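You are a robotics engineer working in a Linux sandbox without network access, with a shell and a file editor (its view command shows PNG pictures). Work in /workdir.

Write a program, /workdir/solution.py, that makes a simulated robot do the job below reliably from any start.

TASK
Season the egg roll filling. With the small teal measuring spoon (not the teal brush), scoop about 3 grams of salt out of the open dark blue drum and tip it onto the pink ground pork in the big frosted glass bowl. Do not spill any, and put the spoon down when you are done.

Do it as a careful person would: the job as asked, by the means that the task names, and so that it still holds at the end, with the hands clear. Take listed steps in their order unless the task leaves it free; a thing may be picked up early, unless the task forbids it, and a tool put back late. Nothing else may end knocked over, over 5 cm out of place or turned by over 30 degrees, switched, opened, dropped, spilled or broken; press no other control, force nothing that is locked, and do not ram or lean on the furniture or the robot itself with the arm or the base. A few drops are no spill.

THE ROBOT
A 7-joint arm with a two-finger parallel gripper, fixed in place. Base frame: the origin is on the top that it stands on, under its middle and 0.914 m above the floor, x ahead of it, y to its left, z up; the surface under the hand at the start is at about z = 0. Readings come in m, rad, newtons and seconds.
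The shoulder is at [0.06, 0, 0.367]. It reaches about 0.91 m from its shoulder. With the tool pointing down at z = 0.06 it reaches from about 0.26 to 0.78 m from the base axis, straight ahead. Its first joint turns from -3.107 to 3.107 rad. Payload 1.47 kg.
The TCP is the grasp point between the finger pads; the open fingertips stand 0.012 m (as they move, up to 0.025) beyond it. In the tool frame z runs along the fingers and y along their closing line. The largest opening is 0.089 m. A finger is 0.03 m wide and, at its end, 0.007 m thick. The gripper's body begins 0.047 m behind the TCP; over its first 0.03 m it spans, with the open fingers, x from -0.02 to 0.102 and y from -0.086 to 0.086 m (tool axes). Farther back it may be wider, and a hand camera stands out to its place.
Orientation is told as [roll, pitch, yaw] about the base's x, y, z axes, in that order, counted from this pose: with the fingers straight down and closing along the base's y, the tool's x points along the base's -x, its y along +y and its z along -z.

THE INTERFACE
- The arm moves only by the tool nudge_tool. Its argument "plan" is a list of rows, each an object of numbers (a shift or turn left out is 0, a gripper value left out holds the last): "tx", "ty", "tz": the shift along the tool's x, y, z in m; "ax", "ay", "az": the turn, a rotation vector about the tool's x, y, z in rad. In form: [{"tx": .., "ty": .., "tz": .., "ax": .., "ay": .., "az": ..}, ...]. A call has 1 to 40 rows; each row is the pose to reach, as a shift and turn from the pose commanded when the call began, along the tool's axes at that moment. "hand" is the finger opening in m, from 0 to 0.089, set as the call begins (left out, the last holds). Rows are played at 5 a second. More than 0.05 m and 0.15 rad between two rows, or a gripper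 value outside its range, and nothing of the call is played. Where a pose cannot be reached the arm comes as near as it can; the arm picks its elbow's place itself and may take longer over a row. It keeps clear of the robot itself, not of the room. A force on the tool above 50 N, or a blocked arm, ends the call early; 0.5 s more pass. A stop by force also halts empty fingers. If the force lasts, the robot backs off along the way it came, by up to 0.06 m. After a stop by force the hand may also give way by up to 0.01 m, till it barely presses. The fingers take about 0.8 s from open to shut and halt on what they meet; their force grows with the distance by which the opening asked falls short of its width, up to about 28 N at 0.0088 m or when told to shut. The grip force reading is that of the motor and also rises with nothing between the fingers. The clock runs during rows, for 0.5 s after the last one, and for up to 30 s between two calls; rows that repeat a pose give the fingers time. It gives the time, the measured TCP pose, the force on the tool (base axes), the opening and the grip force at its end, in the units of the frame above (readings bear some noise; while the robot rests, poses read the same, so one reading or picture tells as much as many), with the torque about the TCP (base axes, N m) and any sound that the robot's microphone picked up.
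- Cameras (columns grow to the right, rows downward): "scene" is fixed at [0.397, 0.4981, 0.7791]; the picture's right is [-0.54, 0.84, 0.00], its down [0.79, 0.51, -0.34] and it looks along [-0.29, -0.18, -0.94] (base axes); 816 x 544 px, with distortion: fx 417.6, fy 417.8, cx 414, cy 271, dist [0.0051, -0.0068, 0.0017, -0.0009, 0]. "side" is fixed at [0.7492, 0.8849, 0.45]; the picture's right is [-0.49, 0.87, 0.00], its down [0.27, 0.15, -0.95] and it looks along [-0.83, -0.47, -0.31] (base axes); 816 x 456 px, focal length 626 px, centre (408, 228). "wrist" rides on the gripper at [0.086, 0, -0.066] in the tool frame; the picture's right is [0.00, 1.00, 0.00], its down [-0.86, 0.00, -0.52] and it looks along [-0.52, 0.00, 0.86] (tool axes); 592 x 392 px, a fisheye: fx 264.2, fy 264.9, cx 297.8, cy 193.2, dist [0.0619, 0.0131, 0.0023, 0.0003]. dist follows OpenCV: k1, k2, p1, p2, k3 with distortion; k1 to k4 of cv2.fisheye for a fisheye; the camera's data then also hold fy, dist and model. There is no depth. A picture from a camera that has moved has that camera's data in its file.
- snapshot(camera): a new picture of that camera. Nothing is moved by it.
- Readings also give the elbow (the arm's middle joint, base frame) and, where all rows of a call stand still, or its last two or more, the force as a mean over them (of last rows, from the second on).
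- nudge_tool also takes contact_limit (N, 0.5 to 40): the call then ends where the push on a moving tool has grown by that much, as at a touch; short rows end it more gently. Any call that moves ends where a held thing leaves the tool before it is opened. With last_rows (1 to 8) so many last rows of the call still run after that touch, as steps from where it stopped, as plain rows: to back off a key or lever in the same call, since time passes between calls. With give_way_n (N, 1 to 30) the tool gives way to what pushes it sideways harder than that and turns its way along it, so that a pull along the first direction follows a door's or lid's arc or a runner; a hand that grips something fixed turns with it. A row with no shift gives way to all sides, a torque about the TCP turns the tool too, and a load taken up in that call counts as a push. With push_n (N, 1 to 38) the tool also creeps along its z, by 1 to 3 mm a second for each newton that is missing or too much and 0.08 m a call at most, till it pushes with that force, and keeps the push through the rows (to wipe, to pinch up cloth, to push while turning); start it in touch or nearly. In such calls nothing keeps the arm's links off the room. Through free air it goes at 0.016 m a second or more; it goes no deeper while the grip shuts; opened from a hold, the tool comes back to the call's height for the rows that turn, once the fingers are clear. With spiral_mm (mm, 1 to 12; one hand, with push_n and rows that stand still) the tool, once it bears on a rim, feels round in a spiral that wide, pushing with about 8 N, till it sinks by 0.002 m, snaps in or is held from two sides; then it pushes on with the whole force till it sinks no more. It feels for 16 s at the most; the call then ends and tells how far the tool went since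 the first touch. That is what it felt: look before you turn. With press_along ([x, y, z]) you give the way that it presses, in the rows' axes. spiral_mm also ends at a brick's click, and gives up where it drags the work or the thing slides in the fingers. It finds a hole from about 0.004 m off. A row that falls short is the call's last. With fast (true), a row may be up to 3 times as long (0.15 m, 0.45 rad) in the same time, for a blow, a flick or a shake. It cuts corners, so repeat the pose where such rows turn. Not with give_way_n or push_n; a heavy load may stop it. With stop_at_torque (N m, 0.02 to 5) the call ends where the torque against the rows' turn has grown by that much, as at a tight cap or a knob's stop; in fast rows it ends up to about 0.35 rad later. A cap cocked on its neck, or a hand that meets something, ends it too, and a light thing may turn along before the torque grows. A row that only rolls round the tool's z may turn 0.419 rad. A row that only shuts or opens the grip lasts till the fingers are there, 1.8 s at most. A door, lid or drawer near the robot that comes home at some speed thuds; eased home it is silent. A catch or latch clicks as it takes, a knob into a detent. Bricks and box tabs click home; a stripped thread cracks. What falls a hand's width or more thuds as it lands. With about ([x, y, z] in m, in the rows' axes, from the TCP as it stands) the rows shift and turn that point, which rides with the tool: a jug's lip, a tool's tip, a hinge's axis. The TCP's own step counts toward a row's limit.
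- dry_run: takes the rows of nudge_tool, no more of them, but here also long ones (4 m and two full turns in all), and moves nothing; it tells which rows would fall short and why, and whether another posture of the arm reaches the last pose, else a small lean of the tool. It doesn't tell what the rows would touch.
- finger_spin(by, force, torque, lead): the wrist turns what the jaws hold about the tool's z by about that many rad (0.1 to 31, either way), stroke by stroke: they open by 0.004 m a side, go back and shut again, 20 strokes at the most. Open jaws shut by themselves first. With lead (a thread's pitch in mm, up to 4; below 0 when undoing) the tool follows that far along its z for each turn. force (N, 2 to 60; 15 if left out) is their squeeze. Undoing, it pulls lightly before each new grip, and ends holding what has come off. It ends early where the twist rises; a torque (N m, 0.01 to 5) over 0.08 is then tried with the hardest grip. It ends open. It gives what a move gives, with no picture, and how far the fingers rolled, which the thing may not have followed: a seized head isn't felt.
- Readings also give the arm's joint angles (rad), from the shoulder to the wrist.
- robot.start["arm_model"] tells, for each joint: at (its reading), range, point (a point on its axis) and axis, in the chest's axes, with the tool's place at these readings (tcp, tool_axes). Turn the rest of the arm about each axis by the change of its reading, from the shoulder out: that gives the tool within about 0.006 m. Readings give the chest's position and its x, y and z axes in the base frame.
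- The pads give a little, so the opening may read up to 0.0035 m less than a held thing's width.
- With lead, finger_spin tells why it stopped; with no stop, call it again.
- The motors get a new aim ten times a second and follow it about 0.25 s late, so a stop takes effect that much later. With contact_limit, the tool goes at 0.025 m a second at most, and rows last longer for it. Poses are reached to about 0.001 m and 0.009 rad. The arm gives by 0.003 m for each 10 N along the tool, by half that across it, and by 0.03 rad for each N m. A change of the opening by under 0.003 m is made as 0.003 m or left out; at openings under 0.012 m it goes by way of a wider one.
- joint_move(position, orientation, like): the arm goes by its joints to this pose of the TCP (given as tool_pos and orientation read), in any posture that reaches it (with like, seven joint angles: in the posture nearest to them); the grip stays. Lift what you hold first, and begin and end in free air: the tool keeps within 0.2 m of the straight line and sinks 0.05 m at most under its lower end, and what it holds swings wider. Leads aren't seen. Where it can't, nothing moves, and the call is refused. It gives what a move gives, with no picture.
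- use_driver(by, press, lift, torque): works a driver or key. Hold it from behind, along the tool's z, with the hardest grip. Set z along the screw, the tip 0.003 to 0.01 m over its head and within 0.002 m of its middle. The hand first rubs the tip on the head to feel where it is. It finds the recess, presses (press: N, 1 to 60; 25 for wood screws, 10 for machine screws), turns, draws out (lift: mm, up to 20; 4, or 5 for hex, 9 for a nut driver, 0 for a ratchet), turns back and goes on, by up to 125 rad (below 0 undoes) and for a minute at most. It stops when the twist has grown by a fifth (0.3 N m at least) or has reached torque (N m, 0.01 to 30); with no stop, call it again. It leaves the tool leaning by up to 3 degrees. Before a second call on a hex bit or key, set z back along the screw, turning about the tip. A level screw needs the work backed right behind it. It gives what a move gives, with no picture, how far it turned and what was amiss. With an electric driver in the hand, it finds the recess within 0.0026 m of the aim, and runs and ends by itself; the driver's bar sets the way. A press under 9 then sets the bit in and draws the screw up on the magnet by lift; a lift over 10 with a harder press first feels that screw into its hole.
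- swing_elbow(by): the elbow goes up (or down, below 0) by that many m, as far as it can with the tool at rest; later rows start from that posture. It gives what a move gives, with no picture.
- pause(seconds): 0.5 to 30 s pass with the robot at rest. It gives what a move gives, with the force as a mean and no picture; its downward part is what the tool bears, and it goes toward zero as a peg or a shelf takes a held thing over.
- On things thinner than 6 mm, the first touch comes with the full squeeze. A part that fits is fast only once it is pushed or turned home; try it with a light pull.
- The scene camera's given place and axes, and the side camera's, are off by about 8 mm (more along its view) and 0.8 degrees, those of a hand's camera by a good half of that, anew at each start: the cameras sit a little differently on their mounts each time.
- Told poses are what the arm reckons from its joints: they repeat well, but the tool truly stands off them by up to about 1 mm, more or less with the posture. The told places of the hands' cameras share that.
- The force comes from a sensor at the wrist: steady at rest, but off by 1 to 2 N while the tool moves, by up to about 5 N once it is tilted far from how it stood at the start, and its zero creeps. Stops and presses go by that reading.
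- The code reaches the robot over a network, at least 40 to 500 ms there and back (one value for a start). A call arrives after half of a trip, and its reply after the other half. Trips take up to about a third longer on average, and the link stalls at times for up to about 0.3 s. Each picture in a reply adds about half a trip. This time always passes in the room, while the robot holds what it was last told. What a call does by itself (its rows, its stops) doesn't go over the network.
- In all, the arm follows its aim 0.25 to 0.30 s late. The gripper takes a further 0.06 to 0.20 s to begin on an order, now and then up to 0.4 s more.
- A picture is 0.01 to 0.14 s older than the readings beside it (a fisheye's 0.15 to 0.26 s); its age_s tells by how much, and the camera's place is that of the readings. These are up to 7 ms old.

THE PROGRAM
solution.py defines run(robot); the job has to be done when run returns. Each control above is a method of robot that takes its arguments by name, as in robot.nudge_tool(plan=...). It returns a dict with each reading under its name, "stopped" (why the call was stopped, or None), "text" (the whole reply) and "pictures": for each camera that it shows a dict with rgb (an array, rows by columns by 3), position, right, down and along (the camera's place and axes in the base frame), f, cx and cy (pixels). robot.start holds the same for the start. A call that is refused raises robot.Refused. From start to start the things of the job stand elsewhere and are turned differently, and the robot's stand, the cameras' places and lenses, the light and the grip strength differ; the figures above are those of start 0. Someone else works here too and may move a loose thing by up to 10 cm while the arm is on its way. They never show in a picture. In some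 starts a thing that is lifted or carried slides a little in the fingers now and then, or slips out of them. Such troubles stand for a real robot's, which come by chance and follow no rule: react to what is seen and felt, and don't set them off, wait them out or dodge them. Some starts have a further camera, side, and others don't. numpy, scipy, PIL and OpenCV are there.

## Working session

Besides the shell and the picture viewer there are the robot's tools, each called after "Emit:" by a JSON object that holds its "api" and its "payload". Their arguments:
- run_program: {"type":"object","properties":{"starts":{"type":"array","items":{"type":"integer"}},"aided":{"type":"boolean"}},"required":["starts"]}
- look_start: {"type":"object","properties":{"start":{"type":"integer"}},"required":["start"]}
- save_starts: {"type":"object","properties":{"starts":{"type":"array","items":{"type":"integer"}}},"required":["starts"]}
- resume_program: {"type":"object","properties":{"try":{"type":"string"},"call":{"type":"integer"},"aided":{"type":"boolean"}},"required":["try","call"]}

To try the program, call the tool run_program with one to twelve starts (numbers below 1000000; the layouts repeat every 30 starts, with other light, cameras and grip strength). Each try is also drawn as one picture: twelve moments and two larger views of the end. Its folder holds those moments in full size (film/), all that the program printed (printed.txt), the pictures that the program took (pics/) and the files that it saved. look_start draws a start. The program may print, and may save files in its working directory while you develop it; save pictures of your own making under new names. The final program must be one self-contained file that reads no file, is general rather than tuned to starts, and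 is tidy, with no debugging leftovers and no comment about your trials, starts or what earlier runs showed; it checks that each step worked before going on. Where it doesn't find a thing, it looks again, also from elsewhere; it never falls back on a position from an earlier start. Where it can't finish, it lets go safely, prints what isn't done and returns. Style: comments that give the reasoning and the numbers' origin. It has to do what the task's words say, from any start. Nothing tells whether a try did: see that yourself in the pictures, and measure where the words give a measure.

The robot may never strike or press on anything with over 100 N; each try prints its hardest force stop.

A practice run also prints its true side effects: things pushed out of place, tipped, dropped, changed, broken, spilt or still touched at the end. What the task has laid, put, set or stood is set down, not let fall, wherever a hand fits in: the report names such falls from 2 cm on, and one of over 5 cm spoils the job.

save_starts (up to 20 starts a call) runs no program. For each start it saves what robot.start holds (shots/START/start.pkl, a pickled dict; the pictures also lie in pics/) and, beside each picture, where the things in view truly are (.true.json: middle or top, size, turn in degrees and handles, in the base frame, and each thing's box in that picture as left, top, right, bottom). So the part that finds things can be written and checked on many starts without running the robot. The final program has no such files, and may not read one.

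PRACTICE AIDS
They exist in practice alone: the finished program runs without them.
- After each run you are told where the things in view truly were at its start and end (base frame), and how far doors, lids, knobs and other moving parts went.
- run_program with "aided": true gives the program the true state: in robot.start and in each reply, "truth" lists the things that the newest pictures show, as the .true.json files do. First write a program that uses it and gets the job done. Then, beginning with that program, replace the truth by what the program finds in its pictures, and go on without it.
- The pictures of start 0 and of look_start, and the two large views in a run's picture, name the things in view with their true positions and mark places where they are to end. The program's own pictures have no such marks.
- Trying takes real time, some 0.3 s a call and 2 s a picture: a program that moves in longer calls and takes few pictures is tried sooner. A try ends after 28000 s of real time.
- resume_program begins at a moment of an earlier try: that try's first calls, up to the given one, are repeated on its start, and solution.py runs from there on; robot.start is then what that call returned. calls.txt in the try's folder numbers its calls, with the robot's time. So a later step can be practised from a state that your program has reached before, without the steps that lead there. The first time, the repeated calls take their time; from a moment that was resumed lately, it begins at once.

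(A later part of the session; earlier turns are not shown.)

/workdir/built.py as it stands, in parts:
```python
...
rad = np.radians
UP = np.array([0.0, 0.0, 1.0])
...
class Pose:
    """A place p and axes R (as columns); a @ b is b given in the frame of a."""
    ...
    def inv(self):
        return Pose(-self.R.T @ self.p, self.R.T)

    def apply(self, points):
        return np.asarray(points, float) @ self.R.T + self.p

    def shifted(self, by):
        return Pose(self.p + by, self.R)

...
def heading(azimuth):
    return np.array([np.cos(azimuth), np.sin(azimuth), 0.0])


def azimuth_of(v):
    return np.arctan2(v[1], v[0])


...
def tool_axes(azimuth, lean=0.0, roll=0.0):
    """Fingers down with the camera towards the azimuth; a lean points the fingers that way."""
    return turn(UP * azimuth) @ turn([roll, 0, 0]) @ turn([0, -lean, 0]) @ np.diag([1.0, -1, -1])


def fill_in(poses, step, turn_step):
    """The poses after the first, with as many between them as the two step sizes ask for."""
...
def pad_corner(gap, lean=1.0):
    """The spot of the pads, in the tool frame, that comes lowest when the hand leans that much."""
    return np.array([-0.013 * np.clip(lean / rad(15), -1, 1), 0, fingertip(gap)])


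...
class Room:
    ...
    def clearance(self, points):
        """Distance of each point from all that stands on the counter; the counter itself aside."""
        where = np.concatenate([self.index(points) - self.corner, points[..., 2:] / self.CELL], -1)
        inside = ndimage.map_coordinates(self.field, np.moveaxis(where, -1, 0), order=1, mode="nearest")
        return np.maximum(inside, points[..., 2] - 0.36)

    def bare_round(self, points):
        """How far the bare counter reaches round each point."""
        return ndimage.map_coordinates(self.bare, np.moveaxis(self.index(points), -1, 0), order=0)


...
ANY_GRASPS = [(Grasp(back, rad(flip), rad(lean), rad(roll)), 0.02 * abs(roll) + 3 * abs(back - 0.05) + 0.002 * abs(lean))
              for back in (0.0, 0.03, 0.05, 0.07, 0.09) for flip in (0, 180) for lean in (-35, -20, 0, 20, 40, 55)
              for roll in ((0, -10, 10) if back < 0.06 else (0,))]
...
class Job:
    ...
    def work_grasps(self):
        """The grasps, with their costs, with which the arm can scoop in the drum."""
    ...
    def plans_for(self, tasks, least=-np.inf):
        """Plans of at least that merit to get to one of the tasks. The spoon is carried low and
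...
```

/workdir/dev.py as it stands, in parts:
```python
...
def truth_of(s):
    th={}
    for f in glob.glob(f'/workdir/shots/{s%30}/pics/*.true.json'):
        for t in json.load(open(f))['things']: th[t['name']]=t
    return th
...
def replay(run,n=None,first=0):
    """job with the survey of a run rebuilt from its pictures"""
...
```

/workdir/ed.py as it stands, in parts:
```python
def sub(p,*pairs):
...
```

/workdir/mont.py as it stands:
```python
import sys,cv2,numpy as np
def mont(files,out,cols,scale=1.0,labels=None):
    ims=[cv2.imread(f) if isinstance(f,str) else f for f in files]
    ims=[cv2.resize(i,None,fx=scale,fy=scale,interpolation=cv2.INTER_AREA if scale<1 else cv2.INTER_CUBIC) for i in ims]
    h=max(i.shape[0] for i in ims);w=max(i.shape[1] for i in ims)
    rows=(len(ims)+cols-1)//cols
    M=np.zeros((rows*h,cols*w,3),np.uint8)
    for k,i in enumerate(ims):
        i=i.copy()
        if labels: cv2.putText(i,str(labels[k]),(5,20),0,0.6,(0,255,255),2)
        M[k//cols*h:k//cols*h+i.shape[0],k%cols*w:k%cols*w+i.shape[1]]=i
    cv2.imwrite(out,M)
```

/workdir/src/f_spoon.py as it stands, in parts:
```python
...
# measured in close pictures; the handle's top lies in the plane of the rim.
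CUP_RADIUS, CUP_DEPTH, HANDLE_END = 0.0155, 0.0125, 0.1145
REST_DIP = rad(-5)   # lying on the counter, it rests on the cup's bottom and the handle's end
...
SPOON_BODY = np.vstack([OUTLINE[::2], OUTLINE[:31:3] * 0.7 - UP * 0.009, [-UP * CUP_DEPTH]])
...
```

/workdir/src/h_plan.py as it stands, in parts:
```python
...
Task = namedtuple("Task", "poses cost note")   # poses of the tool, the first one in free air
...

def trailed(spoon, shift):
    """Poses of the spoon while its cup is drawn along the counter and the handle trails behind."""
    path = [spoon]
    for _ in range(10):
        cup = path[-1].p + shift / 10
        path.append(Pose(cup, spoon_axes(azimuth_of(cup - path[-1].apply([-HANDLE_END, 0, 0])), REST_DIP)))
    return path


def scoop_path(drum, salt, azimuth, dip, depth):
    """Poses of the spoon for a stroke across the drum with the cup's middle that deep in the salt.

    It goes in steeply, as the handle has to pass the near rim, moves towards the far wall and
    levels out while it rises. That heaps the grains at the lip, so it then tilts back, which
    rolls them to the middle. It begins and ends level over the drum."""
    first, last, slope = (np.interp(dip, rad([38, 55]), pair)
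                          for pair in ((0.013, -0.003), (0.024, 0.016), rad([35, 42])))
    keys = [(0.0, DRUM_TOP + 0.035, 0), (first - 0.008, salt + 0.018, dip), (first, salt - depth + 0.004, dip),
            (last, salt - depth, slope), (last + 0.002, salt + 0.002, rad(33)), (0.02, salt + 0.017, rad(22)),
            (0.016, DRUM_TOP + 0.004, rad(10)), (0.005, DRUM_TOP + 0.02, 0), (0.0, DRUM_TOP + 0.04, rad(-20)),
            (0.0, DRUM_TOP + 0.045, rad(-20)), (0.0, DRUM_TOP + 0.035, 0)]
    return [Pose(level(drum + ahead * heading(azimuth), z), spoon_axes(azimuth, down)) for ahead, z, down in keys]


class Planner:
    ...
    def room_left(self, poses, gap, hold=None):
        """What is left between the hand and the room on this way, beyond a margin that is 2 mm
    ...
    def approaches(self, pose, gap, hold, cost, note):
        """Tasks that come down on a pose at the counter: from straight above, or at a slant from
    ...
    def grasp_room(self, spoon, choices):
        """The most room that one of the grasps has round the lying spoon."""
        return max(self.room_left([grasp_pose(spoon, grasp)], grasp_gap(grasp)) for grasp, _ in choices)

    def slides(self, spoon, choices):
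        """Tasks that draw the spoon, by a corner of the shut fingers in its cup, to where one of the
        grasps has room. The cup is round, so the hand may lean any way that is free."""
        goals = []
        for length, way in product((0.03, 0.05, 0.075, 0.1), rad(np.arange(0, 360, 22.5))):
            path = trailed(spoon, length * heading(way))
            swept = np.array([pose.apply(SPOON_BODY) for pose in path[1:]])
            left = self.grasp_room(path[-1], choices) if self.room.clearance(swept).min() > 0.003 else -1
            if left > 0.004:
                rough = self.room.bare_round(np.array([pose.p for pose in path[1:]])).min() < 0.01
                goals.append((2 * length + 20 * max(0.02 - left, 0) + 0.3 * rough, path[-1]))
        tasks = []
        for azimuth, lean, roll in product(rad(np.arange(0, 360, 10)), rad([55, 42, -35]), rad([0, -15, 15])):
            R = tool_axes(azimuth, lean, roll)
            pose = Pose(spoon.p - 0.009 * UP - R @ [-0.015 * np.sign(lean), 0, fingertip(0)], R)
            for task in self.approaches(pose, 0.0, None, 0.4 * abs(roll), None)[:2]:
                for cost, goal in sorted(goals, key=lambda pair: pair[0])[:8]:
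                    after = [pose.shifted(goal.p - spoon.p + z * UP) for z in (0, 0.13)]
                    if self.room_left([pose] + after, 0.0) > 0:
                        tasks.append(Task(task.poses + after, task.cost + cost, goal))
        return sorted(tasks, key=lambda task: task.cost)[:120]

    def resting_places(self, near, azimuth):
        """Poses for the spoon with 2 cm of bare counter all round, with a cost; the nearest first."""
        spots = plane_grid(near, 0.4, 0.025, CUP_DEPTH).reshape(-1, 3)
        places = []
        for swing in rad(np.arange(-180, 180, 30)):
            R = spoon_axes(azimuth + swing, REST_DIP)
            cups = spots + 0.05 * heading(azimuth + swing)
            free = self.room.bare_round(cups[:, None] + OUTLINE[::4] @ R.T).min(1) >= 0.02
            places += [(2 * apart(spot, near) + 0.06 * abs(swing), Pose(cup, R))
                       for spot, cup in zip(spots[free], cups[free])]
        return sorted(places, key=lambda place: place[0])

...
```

```bash
cd /workdir && cat src/i_job.py
```

```text
# ------------------------------------------------------------------ the job

OPEN = 0.089
CARRY = 0.025   # m in 0.2 s: gentle enough to keep the grains in the cup
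WANTED, EMPTY = 3.0, 0.35   # g; a glint in the empty cup can pass for one grain
GRAIN = 0.28   # g: 50 grains weigh 14 g on the kitchen scale
OVERRUN = 0.0018   # m: how far the arm gives and runs on after a touch, before it stands
GUARD = 6.0   # N: well over the sensor's 2 N of error in motion, and too little to shift the bowl

# Grasps to work with. The camera faces the cup, so that it can count the salt, and the hand leans
# back over the handle, so that it needn't point upwards to tip the cup over.
WORK_LEANS = ((rad(45), 0.0), (rad(53), 0.05), (rad(60), 0.15), (rad(38), 0.25))
WORK_SPOTS = ((0.075, 0.0), (0.085, 0.1))
# Any sound grasp, just to move the spoon. Only near the cup is it high enough for a rolled hand.
ANY_GRASPS = [(Grasp(back, rad(flip), rad(lean), rad(roll)), 0.02 * abs(roll) + 3 * abs(back - 0.05) + 0.002 * abs(lean))
              for back in (0.0, 0.03, 0.05, 0.07, 0.09) for flip in (0, 180) for lean in (-35, -20, 0, 20, 40, 55)
              for roll in ((0, -10, 10) if back < 0.06 else (0,))]


class Lost(Trouble):
    """The spoon has left the fingers."""


class Job:
    def __init__(self, robot):
        self.robot, self.arm = robot, Arm(robot)
        self.mount = Pose(np.zeros(3), np.eye(3))
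        self.stations = []
        self.room = self.planner = None
        self.bowl = self.pork = self.drum = self.salt = None
        self.spoon = None     # its pose while it lies
        self.hold = None      # its pose in the tool frame while it is held
        self.way_out = None   # the pose in free air from which the hand came down to the counter
        self.choices = None   # the grasps that are fit for scooping
        self.view = None      # the latest picture of the spoon
        self.load = 0.0       # grams in the cup
        self.given = 0.0      # grams on the pork
        self.depth = 0.003    # of the next stroke; shallow at first, as salt is easier added than taken off

    # -- moving and looking

    def go(self, poses, **options):
        stopped = self.arm.move(poses, **options)
        self.check_hold(stopped)
        if stopped:
            raise Trouble(f"the arm was stopped: {stopped}")
        if not self.arm.is_at(poses[-1], 0.008):
            raise Trouble("the arm fell short of its way")

    def check_hold(self, stopped=None):
        if self.hold and (self.arm.gap < 0.005 or "left the tool" in (stopped or "")):
            self.spoon, self.hold = (self.arm.pose @ self.hold).at_height(CUP_DEPTH), None
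            raise Lost("the spoon slipped out of the fingers")

    def back_out(self):
        """Leaves the counter the way the hand came."""
        if self.way_out:
            self.go([self.arm.pose.shifted(0.02 * UP), self.way_out], step=0.015)
            self.way_out = None

    def rise(self):
        self.back_out()
        if self.arm.pose.p[2] < TRAVEL - 0.01:
            self.go([self.arm.pose.at_height(TRAVEL)])

    def begin(self, plans):
        """Goes to the start of the first of the plans that the arm agrees to, and gives that plan."""
        for plan in islice(plans, 10):
            if plan.lead is None:
                self.rise()
                there = self.arm.swing_to(plan.task.poses[0], plan.posture)
                self.check_hold(self.arm.reading["stopped"])
                if there and self.arm.can_follow(plan.task.poses):
                    self.go(plan.task.poses[1:2])
                    return plan._replace(task=plan.task._replace(poses=plan.task.poses[1:]))
            elif self.arm.can_follow(plan.lead + plan.task.poses):
                self.go(plan.lead + plan.task.poses[:1], step=CARRY, turn_step=0.1)
                return plan
        return None

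    def look(self):
        self.arm.reading = self.robot.pause(seconds=0.5)   # pictures are up to 0.26 s old
        view = View(self.robot.snapshot(camera="wrist")["pictures"]["wrist"], self.mount)
        fingers = [] if self.hold else finger_parts(self.arm.gap)   # a held handle shows between them
        view.hide([self.arm.pose.apply(part) for part in fingers + body_parts()[:1]])
        return view

    # -- finding the things

    def station(self, target, swivel):
        """Three pictures from 0.47 m above the target, or from as near to that as is easy to reach."""
        self.rise()
        if self.arm.gap < OPEN - 0.01:
            self.arm.set_gap(OPEN)
        model = self.arm.model
        bearing = azimuth_of(target - model.shoulder)
        eye = level(model.shoulder + np.clip(apart(target, model.shoulder), 0.36, 0.73) * heading(bearing), 0.47)
        facing = bearing + swivel
        # The camera looks 31 degrees back from the fingers; they would hide what lies further back.
        R = tool_axes(facing, rad(17) + np.arctan2((target - eye) @ heading(facing), 0.42))
        poses = [Pose(eye + 0.04 * heading(facing + a) - R @ CAMERA, R) for a in rad([0, 120, 240])]
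        q, there = model.solve(np.vstack([self.arm.joints, model.seeds(eye)]), poses[0].p, R, 30, ease=0.3)
        if not there.any() or not self.arm.swing_to(poses[0], min(q[there], key=lambda a: np.abs(a[2::2]).sum())):
            return []
        views = [self.look()]
        for pose in poses[1:]:
            self.arm.move([pose])
            views.append(self.look())
        return views

    def lookouts(self, first):
        """Places to look from: the first one, then others ever further round the robot."""
        shoulder = self.arm.model.shoulder
        return [first] + [shoulder + reach * heading(azimuth_of(first - shoulder) + rad(swing))
                          for swing in (25, -25, 65, -65, 110, -110, 155, -155) for reach in (0.33, 0.7)]

    def survey(self):
        """Looks round till pork, drum and spoon are found, each in pictures from right above it.

        Four stations at least make a clean map. The hand faces another way at each of them,
        which lets align tell the camera's mount."""
        lookouts = self.lookouts(self.arm.pose.p if self.spoon is None else self.spoon.p)
        self.stations, visited, found = [], [], []
        while True:
            wanted = found + self.hunches() + (lookouts if len(found) < 3 or len(self.stations) < 4 else [])
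            wanted = [place for place in wanted if all(apart(place, seen) > 0.15 for seen in visited)]
            if not wanted:
                break
            visited.append(wanted[0])
            if views := self.station(wanted[0], (-0.5, 0.5, 0.0)[len(self.stations) % 3]):
                self.stations.append(views)
                self.mount = align([view for views in self.stations[-5:] for view in views], self.mount, True)
                found = self.find_things()
        if len(found) < 3:
            names = [name for name in ("pork", "drum", "spoon") if getattr(self, name) is None]
            raise Trouble("could not find the " + " or the ".join(names))
        self.salt = self.room.salt_level(self.drum)
        self.room.take_out(self.spoon)
        self.settle()

    def hunches(self):
        """Places where the map so far shows something like a vessel that is still missing."""
        if not self.stations:
            return []
        return ((self.room.bowl_guesses()[:3] if self.pork is None else [])
                + (self.room.drum_guesses()[:2] if self.drum is None else []))

    def find_spoon_again(self):
        """Looks for the spoon where it should lie, and then from higher up and from elsewhere."""
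        self.back_out()
        self.arm.set_gap(PEEP_GAP)
        seen = self.sight_lying_spoon()
        for number, place in enumerate(self.lookouts(self.spoon.p)):
            if seen is None and (views := self.station(place, (0.0, 0.5, -0.5)[number % 3])):
                align(views, self.mount, False)
                seen = find_spoon(views)
        if seen is None:
            raise Trouble("could not find the spoon again")
        self.spoon = seen
        self.arm.set_gap(PEEP_GAP)

    def find_things(self):
        self.room = room = Room(self.stations, self.arm.model.shoulder)
        self.bowl = room.vessel(room.bowl_guesses(), BOWL_RADIUS, BOWL_TOP)
        self.drum = room.vessel(room.drum_guesses(), DRUM_RADIUS, DRUM_TOP)
        self.pork = None if self.bowl is None else pork_spot(room.nearest_views(self.bowl), self.bowl)
        self.spoon = find_spoon(room.views[-9:])
        return [place for place in (self.pork, self.drum, self.spoon and self.spoon.p) if place is not None]

    def settle(self):
        self.room.settle(self.bowl, self.drum, (self.bowl + self.drum + self.spoon.p) / 3)
        self.planner = Planner(self.arm.model, self.room)

    def sight_spoon(self, guess, slack, pivot=None):
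        """The spoon's pose near the guess in a new picture, or None if it isn't there."""
        self.view = self.look()
        fits = []
        for slide in (0, -0.012, 0.012, -0.025, 0.025):
            fits.append(fit_spoon([self.view], guess.shifted(slide * guess.R[:, 0]), slack, pivot))
            if fits[-1][1][0] > 0.8:
                break
        pose, (share,) = max(fits, key=lambda fit: fit[1][0])
        return pose if share > 0.6 else None

    def sight_lying_spoon(self):
        return self.sight_spoon(self.spoon, LYING)

    def check_spoon_in_hand(self):
        """Measures how the spoon sits now, as it may slide in the fingers. Gives how far the cup moved."""
        self.check_hold()
        expected = self.arm.pose @ self.hold
        seen = self.sight_spoon(expected, HELD, self.arm.pose.apply(pad_corner(HELD_GAP)))
        self.check_hold()
        if seen is None:
            raise Trouble("the spoon isn't where it should be in the fingers")
        self.hold = self.arm.pose.inv() @ seen
        return np.linalg.norm(seen.p - expected.p)

    # -- taking the spoon and putting it down

    def work_grasps(self):
        """The grasps, with their costs, with which the arm can scoop in the drum."""
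        choices = []
        for (lean, lean_cost), (back, back_cost) in product(WORK_LEANS, WORK_SPOTS):
            grasp = Grasp(back, 0.0, lean, 0.0)
            hold = grasp_pose(self.spoon, grasp).inv() @ self.spoon
            plans = self.planner.by_swing(self.planner.scoops(self.drum, self.salt, hold))
            if plans:
                choices.append((grasp, lean_cost + back_cost + 0.4 - plans[0].merit))
        if not choices:
            raise Trouble("the drum is out of reach")
        least = min(cost for _, cost in choices)
        return [(grasp, cost - least) for grasp, cost in choices]

    def touch_down(self, pose):
        """Goes straight down to about the pose till it touches. Gives how much higher that was."""
        self.go([pose.shifted(0.01 * UP)], step=0.005, contact_limit=GUARD)
        stopped = self.arm.move([pose.shifted(-0.008 * UP)], step=0.002, contact_limit=3)
        self.check_hold(stopped)
        return self.arm.pose.p[2] + OVERRUN - pose.p[2]

    def pick(self, plan):
        """From the start of a grasping plan: takes the spoon. False if it has moved or is missed."""
        grasp, pose = plan.task.note, plan.task.poses[-1]
        for close_up in (False, True):
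            if close_up:
                self.arm.set_gap(grasp_gap(grasp))
                self.way_out = plan.task.poses[0]
                self.go([pose.shifted(0.025 * UP)], contact_limit=GUARD)
                if grasp.lean < rad(-25):   # the camera is under the hand and sees the spoon edge on
                    break
            seen = self.sight_lying_spoon()
            if seen is None or np.linalg.norm(grasp_pose(seen, grasp).p - plan.task.poses[-1].p) > 0.012:
                return False
            self.spoon, pose = seen, grasp_pose(seen, grasp)
        self.go([pose.shifted(0.025 * UP)])
        higher = self.touch_down(pose)
        if higher > 0.009:   # a finger stands on something
            return False
        self.go([pose.shifted((higher + 0.0007) * UP)])   # just off the counter: the tips advance as they shut
        self.arm.set_gap(0.0)
        if abs(self.arm.gap + SPARE_GAP - grasp_gap(grasp)) > 0.005:
            self.arm.set_gap(grasp_gap(grasp))
            return False
        self.hold = self.arm.pose.inv() @ self.spoon.shifted(higher * UP)
        self.back_out()
        return True

    def slide(self, plan):
        """From the start of a sliding plan: draws the spoon out. False if it has moved meanwhile."""
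        entry, hover, pose, drawn, exit_pose = plan.task.poses
        seen = self.sight_lying_spoon()
        if seen is None or apart(seen.p, self.spoon.p) > 0.01:
            return False
        self.arm.set_gap(0.0)
        self.way_out = entry
        self.go([hover.shifted(seen.p - self.spoon.p)], contact_limit=GUARD)
        self.touch_down(pose.shifted(seen.p - self.spoon.p))
        self.go([self.arm.pose.shifted(0.0015 * UP)])
        self.arm.move([drawn.at_height(self.arm.pose.p[2])], step=0.005, contact_limit=GUARD)
        self.way_out, self.spoon = exit_pose, plan.task.note
        return True

    def put_down(self, choices=None):
        """Lays the spoon on the nearest bare counter; given grasps, where one of them is easy."""
        gap, tilt = self.arm.gap + SPARE_GAP, self.planner.resting_tilt(self.hold)
        held = self.arm.pose @ self.hold
        places = self.planner.resting_places(held.apply([-0.05, 0, 0]), azimuth_of(held.R[:, 0]))
        tasks, plans = [], []
        for cost, place in places:
            if choices:
                grasps = (self.planner.grasp_room(place, choices[:1]) > 0.012
                          and self.planner.by_swing(self.planner.grasps(place, choices[:2])))
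                if not grasps or grasps[0].merit < 0.1:
                    continue
                cost = cost / 2 - grasps[0].merit
            tasks += self.planner.approaches(place @ tilt @ self.hold.inv(), gap, self.hold, cost, place)[:1]
            if len(tasks) == 30:
                plans, tasks = self.plans_for(tasks), []
                if plans:
                    break
        plan = self.begin(plans or self.plans_for(tasks))
        if plan is None:
            raise Trouble("found no place to put the spoon down")
        self.way_out, hover, pose = plan.task.poses
        self.go([hover], contact_limit=GUARD)
        self.touch_down(pose)
        self.spoon, self.hold = plan.task.note, None
        self.arm.set_gap(gap)
        self.back_out()

    def plans_for(self, tasks, least=-np.inf):
        """Plans of at least that merit to get to one of the tasks. The spoon is carried low and
        direct where the arm can, and never swung by the joints while there is salt in it."""
        plans = []
        if not (self.hold and self.load >= EMPTY):
            plans += self.planner.by_swing(tasks)
        if self.hold:
            plans += self.planner.by_transit(tasks, self.arm.pose, self.arm.joints, self.arm.gap, self.hold)
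        return sorted((plan for plan in plans if plan.merit > least),
                      key=lambda plan: 0.25 * (plan.lead is None) - plan.merit)

    def take_spoon(self):
        """Gets the spoon into a working grasp, moving it first if it lies too tight for one."""
        self.choices = self.choices or self.work_grasps()
        self.arm.set_gap(PEEP_GAP)
        for _ in range(8):
            grasps, slides = self.planner.grasps, self.planner.slides
            if plan := self.begin(self.plans_for(grasps(self.spoon, self.choices), -0.15)):
                if self.pick(plan):
                    self.weigh()
                    return
            elif plan := self.begin(self.plans_for(grasps(self.spoon, ANY_GRASPS), -0.2)):
                if self.pick(plan):
                    self.put_down(self.choices)
            elif plan := self.begin(self.plans_for(slides(self.spoon, ANY_GRASPS[::3]))):
                self.slide(plan)
            else:
                raise Trouble("the hand can't get at the spoon")
            self.find_spoon_again()
        raise Trouble("could not get hold of the spoon")

    def renew_grasp(self):
        """Lays the spoon down and takes it anew if it has slid far in the fingers. Gives whether it did.

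        The handle tapers towards the cup, so each slide brings the cup nearer, by up to 15 mm, and
        from 25 mm on the spoon is hardly held. A spoon may also drop as it is lifted, which would
        spill what is in it, so the salt goes back into the drum first."""
        if -self.hold.inv().apply(pad_corner(HELD_GAP))[0] > 0.042:
            return False
        self.return_salt()
        self.put_down(self.choices)
        self.find_spoon_again()
        self.take_spoon()
        return True

    # -- the salt

    def weigh(self):
        """Grams of salt in the level cup, as counted in a new picture."""
        self.check_spoon_in_hand()
        self.load = GRAIN * count_grains(self.view, self.arm.pose @ self.hold)
        return self.load

    def follow(self, place, radius, top):
        """From over a vessel: how far it stands from the place where it was, as someone may have moved it."""
        for _ in range(3):
            self.check_spoon_in_hand()
            seen, fit = rim_near([self.view], place, radius, top, 0.11)
            if fit > 0.3 or apart(seen, place) < 0.006:   # from low down, little of the rim is in sight
                return seen - place
            self.go([self.arm.pose.shifted(0.07 * UP)], step=CARRY)
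        raise Trouble("the drum or the bowl is no longer where it was")

    def tips_on_pork(self):
        return self.planner.tips(level(self.pork, BOWL_TOP + 0.03), 0.28, self.hold)

    def tips_in_drum(self):
        return self.planner.tips(level(self.drum, DRUM_TOP + 0.027), 0.2, self.hold)

    def tipping_allowed(self, scoops):
        """Those of the plans to scoop after which the arm has several ways to tip the cup out,
        both on the pork and back into the drum: its posture can't be changed once there is salt."""
        tips = self.tips_on_pork(), self.tips_in_drum()
        for plan in scoops[:24]:
            if all(len(self.planner.by_transit(tasks, plan.task.poses[-1], plan.end, HELD_GAP, self.hold)) >= 3
                   for tasks in tips):
                yield plan

    def go_to_drum(self):
        """Brings the spoon over the drum. Gives the azimuth and dip of the strokes."""
        for _ in range(3):
            scoops = self.plans_for(self.planner.scoops(self.drum, self.salt, self.hold))
            plan = self.begin(self.tipping_allowed(scoops))
            if plan is None:
                break
            shift = self.follow(self.drum, DRUM_RADIUS, DRUM_TOP)
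            self.room.carry_over(self.drum, self.drum + shift, DRUM_RADIUS)
            self.drum = self.drum + shift
            if np.linalg.norm(shift) < 0.008:
                return plan.task.note
            self.settle()
        raise Trouble("found no way to scoop")

    def turn_over(self, plan):
        """From the start of a tipping plan: turns the cup over and back. Gives whether it is empty."""
        poses = plan.task.poses
        for shake in (0.0, 0.006, 0.012):
            stopped = self.arm.move(poses[1:] + [poses[-1].shifted(z * shake * UP) for z in (1, 0, 1, 0, 0)],
                                    step=0.018, turn_step=0.13)
            self.check_hold(stopped)
            reached = np.argmin([np.linalg.norm(turn_vector(pose.R.T @ self.arm.pose.R)) for pose in poses])
            self.go(poses[:max(reached, 1)][::-1], step=0.025, turn_step=0.13)
            if self.weigh() < EMPTY:
                return True
            if reached < len(poses) - 1:
                break
        return False

    def empty_cup(self, tips, check=None):
        """Tips the salt out by one of the plans that tips makes; if some stays, by another."""
        failed = 0
        for _ in range(5):
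            plan = self.begin(self.plans_for(tips())[2 * failed:])
            if plan is None:
                break
            if (check is None or check(plan)) and self.arm.can_follow(plan.task.poses):
                if self.turn_over(plan):
                    return
                failed += 1
        raise Trouble("found no way to tip the salt out")

    def return_salt(self):
        if self.load >= EMPTY:
            self.empty_cup(self.tips_in_drum)

    def measure_out(self):
        """Strokes through the salt, each time a little deeper, till the cup holds the amount.

        What is in the cup stays there in a stroke. Once the cup bites, 1 mm more adds about 1 g."""
        stroke, slack, idle = None, 0.33, 0
        for _ in range(40):
            if self.load >= WANTED + slack:
                stroke, slack = None, min(slack + 0.06, 0.55)
                self.depth -= 0.0005 * (self.load - WANTED)
                self.return_salt()
            if self.renew_grasp() or stroke is None:
                stroke = self.go_to_drum()
            if self.load > WANTED - slack:
                return
            before, self.load = self.load, WANTED   # it counts as full till it is weighed
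            self.go([spoon @ self.hold.inv() for spoon in scoop_path(self.drum, self.salt, *stroke, self.depth)],
                    step=0.005, turn_step=0.08, contact_limit=2 * GUARD)
            missing = WANTED - self.weigh()
            print(f"stroke {self.depth:.4f} {self.load:.2f}", end="; ")
            if missing > 0:
                idle = idle + 1 if self.load < before + GRAIN else 0
                self.depth = min(self.depth + max(0.0006 * (missing - 0.4), 0.0002) + 0.0003 * idle, DEEPEST)
        raise Trouble("could not measure out the salt")

    def sprinkle(self):
        """Carries the level spoon over the pork and empties it there."""
        looked = False

        def over_pork(plan):
            nonlocal looked
            if not looked:
                looked = True
                shift = self.follow(self.bowl, BOWL_RADIUS, BOWL_TOP)
                print("bowl", (self.arm.pose @ self.hold).p.round(3), round(GRAIN * count_grains(self.view, self.arm.pose @ self.hold), 2), end="; ")
                if np.linalg.norm(shift) > 0.012:
                    self.room.carry_over(self.bowl, self.bowl + shift, BOWL_RADIUS)
                    self.bowl, self.pork = self.bowl + shift, self.pork + shift
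                    self.settle()
                    return False
            if not self.arm.is_at(plan.task.poses[0]):
                return False
            self.given = self.given or self.load
            return True

        self.empty_cup(self.tips_on_pork, over_pork)

    # -- the whole

    def work(self):
        """The job from where it stands, with the spoon lying at a known place."""
        self.take_spoon()
        if not self.given:
            self.measure_out()
        if self.load >= EMPTY:
            self.sprinkle()
        self.put_down()
        self.find_spoon_again()

    def let_go(self):
        """After a mishap: salt back into the drum, the spoon onto the counter, the hand clear."""
        with suppress(Trouble):
            self.back_out()
        with suppress(Trouble):
            if self.hold and not self.given:
                self.return_salt()
        with suppress(Trouble):
            if self.hold:
                self.put_down()
        if self.hold:   # no way was found: lower it onto whatever is below
            self.arm.move([self.arm.pose.at_height(0.0)], step=0.005, contact_limit=3)
            self.spoon, self.hold = self.arm.pose @ self.hold, None
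            self.arm.set_gap(self.arm.gap + SPARE_GAP)
        self.way_out = None
        with suppress(Trouble):
            self.rise()

    def season(self):
        """Does the job, and takes it up again after mishaps. Gives whether it got to the end.

        A lost spoon is looked for. After other trouble the map is in doubt, so it is made anew."""
        take_stock, surveys = self.survey, 0
        for _ in range(8):
            try:
                take_stock()
                self.work()
                self.rise()
                return True
            except Lost as lost:
                print(f"Mishap: {lost}.")
                take_stock = self.find_spoon_again
            except Trouble as trouble:
                print(f"Mishap: {trouble}.")
                take_stock, surveys = self.survey, surveys + 1
                if surveys == 3:
                    break
                self.let_go()
        self.let_go()
        return False


def run(robot):
    job = Job(robot)
    if job.season():
        print(f"About {job.given:.1f} g of salt are on the pork, and the spoon is put down.")
    elif job.given:
        print("Not done: the salt is tipped on the pork, but the spoon isn't known to be put down properly.")
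    else:
        print("Not done: no salt has been put on the pork.")
```

```bash
cd /workdir && cat tr.py dev.py mk.py ed.py pv.py; ls runs | tail -20; cat runs/025_start102/printed.txt | cut -c1-250 | head -120
```

```text
def trace(cls,name):
    f=getattr(cls,name)
    def g(self,*a,**k):
        try: r=f(self,*a,**k)
        except Trouble as e:
            if not isinstance(e,Lost): print(f"{self.arm.reading['t']:.0f} {name}!",end='; ')
            raise
        x=r
        if isinstance(r,Plan):
            n=r.task.note
            x=f"{r.merit:.2f} {'sw' if r.lead is None else 'tr'} {'' if n is None else np.round(n.p[:2] if isinstance(n,Pose) else n,2).tolist()}".replace(', ',',')
        elif isinstance(r,(float,np.ndarray)): x=round(float(np.linalg.norm(r) if name=='follow' else r)*1000)
        if (r is False and name=='renew_grasp') or (name=='check_spoon_in_hand' and r<0.004) or (name=='follow' and x<4) or (name=='touch_down' and abs(x)<3): return r
        print(f"{self.arm.reading['t']:.0f} {name[:5]} {'' if x is None else x}",end='; ')
        return r
    setattr(cls,name,g)
for n in ('survey','begin','pick','slide','put_down','touch_down','check_spoon_in_hand','follow','turn_over','renew_grasp'): trace(Job,n)
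_run=run
class Spy:
    def __init__(s,r): s.r=r
    def __getattr__(s,n):
        f=getattr(s.r,n)
        if n not in ('nudge_tool','joint_move'): return f
        def g(**k):
            r=f(**k)
            if r['stopped'] and k.get('contact_limit')!=3 or 'short by' in r['text'] or '50 N' in r['text']:
                print(f"[{r['t']:.0f} {n} z{r['tool_pos'][2]:.3f} {str(r['stopped'])[:50]} {r['text'][r['text'].find('short by')-45:][:80] if 'short by' in r['text'] else ''}]",end=' ')
            return r
        return g
def run(robot): _run(Spy(robot))
import glob,json,os,pickle,sys,time,cv2,numpy as np
from mont import mont
np.set_printoptions(precision=4,suppress=True,linewidth=160)
SRC=''.join(open(f).read() for f in sorted(glob.glob('/workdir/src/[a-z]_*.py')))
open('/workdir/built.py','w').write(SRC)
from built import *
def load(f):
    d=json.load(open(f[:-4]+'.json'));d['rgb']=cv2.imread(f)[...,::-1].copy();return d
def start_of(s): return pickle.load(open(f'/workdir/shots/{s%30}/start.pkl','rb'))
def truth_of(s):
    th={}
    for f in glob.glob(f'/workdir/shots/{s%30}/pics/*.true.json'):
        for t in json.load(open(f))['things']: th[t['name']]=t
    return th
def seat_of(s):
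    st=start_of(s)
    class R: start=st
    return Arm(R).pose.inv()@View(st['pictures']['wrist']).told
def wrist_views(run,gap=0.089):
    s=int(run.split('start')[-1]);seat=seat_of(s);out=[]
    for f in sorted(glob.glob(run+'/pics/*_wrist.png')):
        v=View(load(f));v.tool=v.told@seat.inv();v.name=os.path.basename(f)[:3]
        v.hide([v.tool.apply(p) for p in finger_parts(gap)+body_parts()[:1]]);out.append(v)
    return s,out
class Fake:
    def __init__(s,st): s.start=st
def replay(run,n=None,first=0):
    """job with the survey of a run rebuilt from its pictures"""
    f=f'/workdir/v/J{os.path.basename(run)}_{first}.pkl'
    s=int(run.split('start')[-1]);job=Job(Fake(start_of(s)))
    if os.path.exists(f): job.stations,job.mount=pickle.load(open(f,'rb'))
    else:
        calls=[l.split() for l in open(run+'/calls.txt')];names=[c[-1] for c in calls];pat='joint_move pause snapshot nudge_tool pause snapshot nudge_tool pause snapshot'.split()
        at=[i for i in range(first,len(names)) if names[i:i+9]==pat]
        at=[a for k,a in enumerate(at) if a-at[0]<=13*k][:n]
        V=wrist_views(run)[1][1:]
        for a in at:
            job.stations.append([V[names[:a+j].count('snapshot')] for j in (2,5,8)])
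        job.mount=align([v for st in job.stations for v in st],job.mount,True)
        pickle.dump((job.stations,job.mount),open(f,'wb'))
    job.find_things();job.salt=job.room.salt_level(job.drum);job.room.take_out(job.spoon);job.settle();return job
def hmap(z):
    im=cv2.applyColorMap(np.clip(np.maximum(z+0.005,0)**0.6*600,0,255).astype(np.uint8),cv2.COLORMAP_TURBO);im[z==-1]=0;return im
def brief(pl,n=2): return [(round(float(p.merit),2),round(float(p.task.cost),2),np.round(p.task.note,2).tolist() if isinstance(p.task.note,tuple) else None) for p in pl[:n]]
import sys,glob
S=''.join(open(f).read() for f in sorted(glob.glob('/workdir/src/[a-z]_*.py')))
for f in sys.argv[1:]: S+='\n\n'+open(f).read()
compile(S,'s','exec');open('/workdir/solution.py','w').write(S)
def sub(p,*pairs):
    s=open(p).read()
    for a,b in pairs:
        if isinstance(a,tuple): i=s.index(a[0]);j=s.index(a[1],i) if a[1] else len(s);s=s[:i]+b+s[j:]
        else:
            assert a in s,a
            s=s.replace(a,b)
    open(p,'w').write(s)
import sys,glob
from mont import mont
import os
run=glob.glob('runs/'+sys.argv[1]+'*')[0];a=int(sys.argv[2]);b=int(sys.argv[3]) if len(sys.argv)>3 else 999
sc=float(sys.argv[4]) if len(sys.argv)>4 else 0.8
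F=sorted(glob.glob(run+'/pics/*_wrist.png'))[a:b]
mont(F,'v/a.png',int(1500/(592*sc)),sc,[f'{a+i}:'+os.path.basename(f)[:3] for i,f in enumerate(F)]);print(len(F))
019_start68
019_start74
020_start60
021_start60
022_start90
022_start91
022_start92
022_start93
022_start94
022_start95
022_start96
022_start97
023_start90
024_start94
025_start100
025_start101
025_start102
025_start90
025_start98
025_start99
130 surve ; 157 begin ; 157 begin ; 166 begin 0.09 sw [0.31,0.29]; 179 touch 5; 184 slide True; 192 begin ; 192 begin ; 201 begin -0.00 sw [0.29,0.31]; 214 touch 7; 219 slide True; 244 begin ; 244 begin ; 254 begin 0.09 sw [0.31,0.29]; 267 touch 4; 2
580 surve ; 603 begin ; 603 begin ; 613 begin 0.15 sw [0.34,0.31]; 627 touch 4; [630 nudge_tool z0.034 stopped in row 7: the force on the tool changed by ] 630 slide True; 638 begin ; 638 begin ; 648 begin 0.09 sw [0.33,0.31]; 661 touch 4; 664 slide 
957 surve ; 978 begin ; 978 begin ; 988 begin 0.19 sw [0.37,0.28]; 989 slide False; 1014 begin ; 1014 begin ; 1025 begin 0.20 sw [0.37,0.28]; 1026 slide False; 1050 begin ; 1050 begin ; 1062 begin 0.20 sw [0.37,0.28]; 1075 touch 3; 1079 slide True; 1
1208 begin ; 1220 begin 0.31 sw [0.05,0.0,0.0,0.0]; 1235 touch 5; [1240 nudge_tool z0.090 stopped in row 5: the held thing left the tool; th ] Mishap: the spoon slipped out of the fingers.
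1249 begin ; 1258 begin 0.21 sw [0.05,3.14,0.0,0.0]; 1273 touch 3; 1279 pick True; 1289 begin 0.62 tr [0.34,0.3]; 1297 touch 8; 1302 put_d ; 1317 begin 0.26 sw [0.08,0.0,0.79,0.0]; 1333 touch 3; [1338 nudge_tool z0.073 stopped in row 4: the held thin
1353 begin 0.26 sw [0.08,0.0,0.79,0.0]; 1368 touch 3; 1374 pick True; 1394 begin 0.13 tr [0.79,0.96]; 1395 check 23; stroke 0.0030 2.24; stroke 0.0032 2.20; stroke 0.0038 2.77; Traceback (most recent call last):
  File "<frozen runpy>", line 203, in _run_module_as_main
  File "<frozen runpy>", line 88, in _run_code
  File "solution.py", line 1591, in run
    def run(robot): _run(Spy(robot))
                    ~~~~^^^^^^^^^^^^
  File "solution.py", line 1554, in run
    if job.season():
       ~~~~~~~~~~^^
  File "solution.py", line 1536, in season
    self.work()
    ~~~~~~~~~^^
  File "solution.py", line 1506, in work
    self.sprinkle()
    ~~~~~~~~~~~~~^^
  File "solution.py", line 1496, in sprinkle
    self.empty_cup(self.tips_on_pork, over_pork)
    ~~~~~~~~~~~~~~^^^^^^^^^^^^^^^^^^^^^^^^^^^^^^
  File "solution.py", line 1439, in empty_cup
    plan = self.begin(self.plans_for(tips())[2 * failed:])
  File "solution.py", line 1572, in g
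    x=f"{r.merit:.2f} {'sw' if r.lead is None else 'tr'} {np.round(n.p[:2] if isinstance(n,Pose) else n,2).tolist()}".replace(', ',',')
                                                          ~~~~~~~~^^^^^^^^^^^^^^^^^^^^^^^^^^^^^^^^^^^^^^^^
    return _wrapfunc(a, 'round', decimals=decimals, out=out)
    return _wrapit(obj, method, *args, **kwds)
    result = getattr(arr, method)(*args, **kwds)
TypeError: unsupported operand type(s) for *: 'NoneType' and 'float'
```

View /workdir/runs/025_start102/film.png

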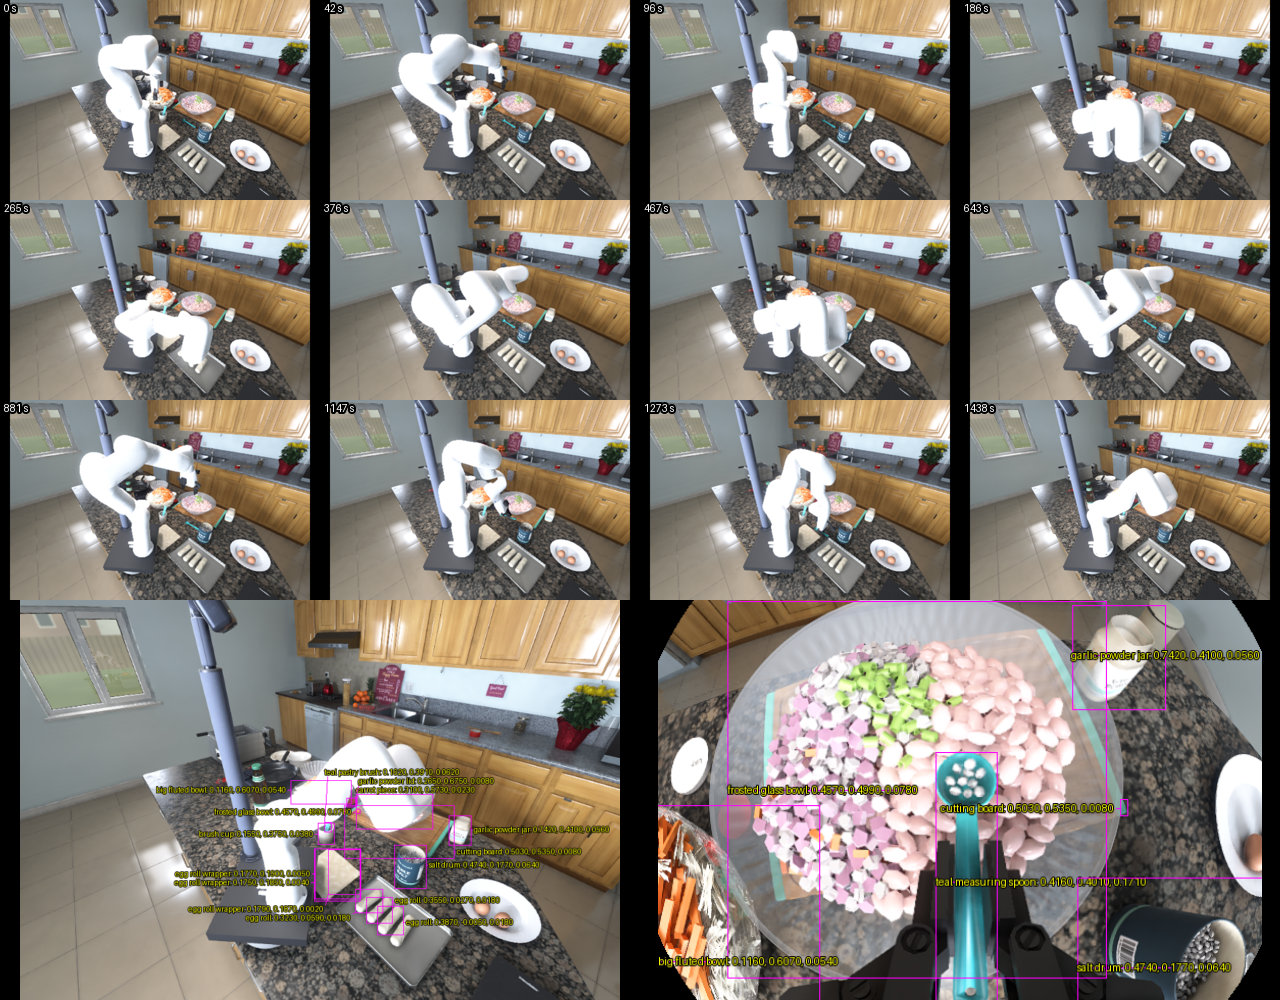

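```bash
cd /workdir && cat runs/025_start102/printed.txt | head -4 | fold -w 200; sed -n 30,100p runs/025_start102/calls.txt | tr '\n' ';' | cut -c1-2500; ls runs/025_start102 runs/025_start102/film; python - <<'E'
from dev import *
for s in (12,6,15,23):
    th=truth_of(s)
    print(s,{k:(v.get('middle') or v.get('top'),v.get('size'),v.get('turn') or v.get('turn in degrees')) for k,v in th.items() if any(w in k for w in ('spoon','frosted','board','drum'))})
E
```

```text
130 surve ; 157 begin ; 157 begin ; 166 begin 0.09 sw [0.31,0.29]; 179 touch 5; 184 slide True; 192 begin ; 192 begin ; 201 begin -0.00 sw [0.29,0.31]; 214 touch 7; 219 slide True; 244 begin ; 244 beg
in ; 254 begin 0.09 sw [0.31,0.29]; 267 touch 4; 272 slide True; 281 begin ; 281 begin ; 290 begin 0.07 sw [0.29,0.31]; 304 touch 7; 308 slide True; 335 begin ; 335 begin ; 345 begin 0.15 sw [0.32,0.3
1]; 358 touch 4; 362 slide True; 371 begin ; 371 begin ; 380 begin 0.06 sw [0.29,0.31]; 393 touch 5; 397 slide True; 423 begin ; 423 begin ; 433 begin 0.15 sw [0.32,0.31]; 446 touch 4; 450 slide True;
 459 begin ; 459 begin ; 467 begin 0.04 sw [0.29,0.31]; 480 touch 5; 485 slide True; Mishap: could not get hold of the spoon.
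580 surve ; 603 begin ; 603 begin ; 613 begin 0.15 sw [0.34,0.31]; 627 touch 4; [630 nudge_tool z0.034 stopped in row 7: the force on the tool changed by ] 630 slide True; 638 begin ; 638 begin ; 648 
begin 0.09 sw [0.33,0.31]; 661 touch 4; 664 slide True; 673 begin ; 673 begin ; 682 begin 0.10 sw [0.34,0.31]; 695 touch 5; 699 slide True; 708 begin ; 708 begin ; 717 begin 0.08 sw [0.36,0.3]; 729 to
uch 6; 733 slide True; 742 begin ; 742 begin ; 754 begin 0.15 sw [0.37,0.28]; 756 slide False; 779 begin ; 779 begin ; 790 begin 0.19 sw [0.37,0.28]; 791 slide False; 816 begin ; 816 begin ; 826 begin
 0.19 sw [0.37,0.28]; 828 slide False; 851 begin ; 851 begin ; 861 begin 0.18 sw [0.37,0.28]; 862 slide False; Mishap: could not get hold of the spoon.
957 surve ; 978 begin ; 978 begin ; 988 begin 0.19 sw [0.37,0.28]; 989 slide False; 1014 begin ; 1014 begin ; 1025 begin 0.20 sw [0.37,0.28]; 1026 slide False; 1050 begin ; 1050 begin ; 1062 begin 0.2
0 sw [0.37,0.28]; 1075 touch 3; 1079 slide True; 1106 begin ; 1122 begin -0.08 sw [0.05,0.0,-0.61,-0.17]; 1143 pick True; 1151 begin 0.57 tr [0.3,0.3]; 1159 touch 4; 1164 put_d ; 1179 begin 0.27 sw [0
.08,0.0,0.79,0.0]; [1200 nudge_tool z0.129 stopped in row 8: the held thing left the tool; th ] Mishap: the spoon slipped out of the fingers.
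1208 begin ; 1220 begin 0.31 sw [0.05,0.0,0.0,0.0]; 1235 touch 5; [1240 nudge_tool z0.090 stopped in row 5: the held thing left the tool; th ] Mishap: the spoon slipped out of the fingers.
30 46.0 s snapshot;31 60.7 s nudge_tool;32 62.3 s joint_move;33 63.6 s pause;34 63.8 s snapshot;35 65.4 s nudge_tool;36 66.6 s pause;37 66.9 s snapshot;38 68.9 s nudge_tool;39 70.1 s pause;40 70.3 s snapshot;41 90.7 s joint_move;42 91.9 s pause;43 92.2 s snapshot;44 94.3 s nudge_tool;45 95.5 s pause;46 95.7 s snapshot;47 97.8 s nudge_tool;48 99.0 s pause;49 99.2 s snapshot;50 121.1 s nudge_tool;51 123.0 s joint_move;52 124.2 s pause;53 124.5 s snapshot;54 125.9 s nudge_tool;55 127.2 s pause;56 127.4 s snapshot;57 128.7 s nudge_tool;58 129.9 s pause;59 130.1 s snapshot;60 156.7 s nudge_tool;61 160.7 s nudge_tool;62 163.4 s joint_move;63 163.7 s dry_run;64 165.8 s nudge_tool;65 167.0 s pause;66 167.2 s snapshot;67 169.7 s nudge_tool;68 175.3 s nudge_tool;69 176.7 s nudge_tool;70 178.7 s nudge_tool;71 179.7 s nudge_tool;72 183.6 s nudge_tool;73 186.4 s nudge_tool;74 188.7 s nudge_tool;75 189.9 s pause;76 190.1 s snapshot;77 192.2 s nudge_tool;78 197.0 s nudge_tool;79 198.9 s joint_move;80 199.2 s dry_run;81 201.3 s nudge_tool;82 202.6 s pause;83 202.8 s snapshot;84 205.4 s nudge_tool;85 210.9 s nudge_tool;86 212.5 s nudge_tool;87 214.1 s nudge_tool;88 215.0 s nudge_tool;89 219.0 s nudge_tool;90 221.6 s nudge_tool;91 223.9 s nudge_tool;92 225.1 s pause;93 225.4 s snapshot;94 228.1 s nudge_tool;95 230.2 s nudge_tool;96 232.2 s joint_move;97 233.5 s pause;98 233.7 s snapshot;99 235.2 s nudge_tool;100 236.4 s pause;
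runs/025_start102:
calls.txt
film
film.png
pics
printed.txt
solution.py

runs/025_start102/film:
00_0s.png
01_42s.png
02_96s.png
03_186s.png
04_265s.png
05_376s.png
06_467s.png
07_643s.png
08_881s.png
09_1147s.png
10_1273s.png
11_1438s.png
12 {'teal measuring spoon': (None, [0.13, 0.031, 0.014], None), 'salt drum': (None, [0.092, 0.092, 0.128], None), 'frosted glass bowl': (None, [0.338, 0.333, 0.125], None)}
6 {'teal measuring spoon': (None, [0.13, 0.031, 0.014], None), 'salt drum': (None, [0.092, 0.092, 0.128], None), 'frosted glass bowl': (None, [0.338, 0.333, 0.125], None)}
15 {'teal measuring spoon': (None, [0.13, 0.031, 0.014], None), 'salt drum': (None, [0.092, 0.092, 0.128], None), 'frosted glass bowl': (None, [0.338, 0.333, 0.125], None)}
23 {'teal measuring spoon': (None, [0.13, 0.031, 0.014], None), 'salt drum': (None, [0.092, 0.092, 0.128], None), 'frosted glass bowl': (None, [0.338, 0.333, 0.125], None)}
```

```bash
cd /workdir && cp -r src src_bak5
python - <<'E'
from ed import sub
sub('src/h_plan.py',
(("def trailed(","def scoop_path("),""),
(("    def slides(","    def resting_places("),'''    def slides(self, spoon, choices):
        """Tasks that draw the spoon to where one of the grasps has room, with a corner of the shut
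        fingers pressed on its handle. That needs no room beside it, and the hand may lean any way."""
        goals = []
        for length, way in product((0.03, 0.05, 0.075, 0.1), rad(np.arange(0, 360, 22.5))):
            path = fill_in([spoon, spoon.shifted(length * heading(way))], 0.01, 1)
            swept = np.array([pose.apply(SPOON_BODY) for pose in path])
            left = self.grasp_room(path[-1], choices) if self.room.clearance(swept).min() > 0.003 else -1
            if left > 0.004:
                rough = self.room.bare_round(np.array([pose.p for pose in path])).min() < 0.01
                goals.append((2 * length + 20 * max(0.02 - left, 0) + 0.3 * rough, path[-1]))
        tasks = []
        for back, azimuth, lean in product((0.035, 0.065, 0.095), rad(np.arange(0, 360, 15)), rad([55, 42, 25, -30])):
            R = tool_axes(azimuth, lean)
            pose = Pose(spoon.apply([-back, 0, 0]) - R @ pad_corner(0.0, lean), R)
            for task in self.approaches(pose, 0.0, None, 0.2 * (lean < 0), None)[:2]:
                for cost, goal in sorted(goals, key=lambda pair: pair[0])[:8]:
                    after = [pose.shifted(goal.p - spoon.p + z * UP) for z in (0, 0.13)]
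                    if self.room_left([pose] + after, 0.0) > 0:
                        tasks.append(Task(task.poses + after, task.cost + cost, goal))
        return sorted(tasks, key=lambda task: task.cost)[:120]

'''))
sub('src/f_spoon.py',("0.0155, 0.0125, 0.1145","0.0155, 0.0145, 0.1145"))
E
cat > t.py <<'E'
from dev import *
for run in ('runs/025_start102','runs/022_start96'):
    job=replay(run)
    print(run,job.spoon.p,np.degrees(azimuth_of(job.spoon.R[:,0])),job.bowl,truth_of(int(run.split('start')[-1]))['teal measuring spoon'])
    t=time.time();job.choices=job.work_grasps();print('wg',time.time()-t)
    t=time.time();T=job.planner.slides(job.spoon,ANY_GRASPS[::3]);print(len(T),time.time()-t)
    P=job.plans_for(T)
    for p in P[:6]:
        pose=p.task.poses[3];z=pose.R[:,2]
        print(round(p.merit,2),round(p.task.cost,2),p.task.note.p-job.spoon.p,job.spoon.inv().apply(pose.apply([0,0,.025])),z)
    st=job.stations;job.robot=job.arm.robot=None;job.planner=None
    pickle.dump((job.stations,job.mount),open(f'v/S{run[-3:].strip("t")}.pkl','wb'))
E
python t.py; ls v/S*.pkl; cat x.py | head -30
```

```text
v/S.pkl
from dev import *
for r in ('022_start94','022_start92','019_start74'):
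    job=replay('runs/'+r,5 if "94" in r else None if '53' in r else 4);P=job.planner
    hold=grasp_pose(job.spoon,Grasp(.073,0,rad(60 if '74' in r else 45),0)).inv()@job.spoon;job.hold=hold
    t=time.time();pl=P.by_swing(P.scoops(job.drum,job.salt,hold));A=job.tips_on_pork();B=job.tips_in_drum();print(r,len(A),len(B),round(time.time()-t,1))
    for p in pl[:2]:
      for tasks in (A,B):
        t=time.time();T=P.by_transit(tasks,p.task.poses[-1],p.end,HELD_GAP,hold);print(np.round(p.task.note,2),round(p.merit,2),[(round(x.merit,2),[round((q@hold).p[2]*100) for q in x.task.poses[-5:]]) for x in T[:2]],len(T),round(time.time()-t,1))Traceback (most recent call last):
  File "/workdir/t.py", line 3, in <module>
    job=replay(run)
  File "/workdir/dev.py", line 41, in replay
    job.find_things();job.salt=job.room.salt_level(job.drum);job.room.take_out(job.spoon);job.settle();return job
                                                             ~~~~~~~~~~~~~~~~~^^^^^^^^^^^
  File "/workdir/built.py", line 715, in take_out
    cv2.fillPoly(covered, [np.rint(self.index(spoon.apply(OUTLINE))[:, ::-1]).astype(np.int32)], 1)
                                              ^^^^^^^^^^^
AttributeError: 'NoneType' object has no attribute 'apply'
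```

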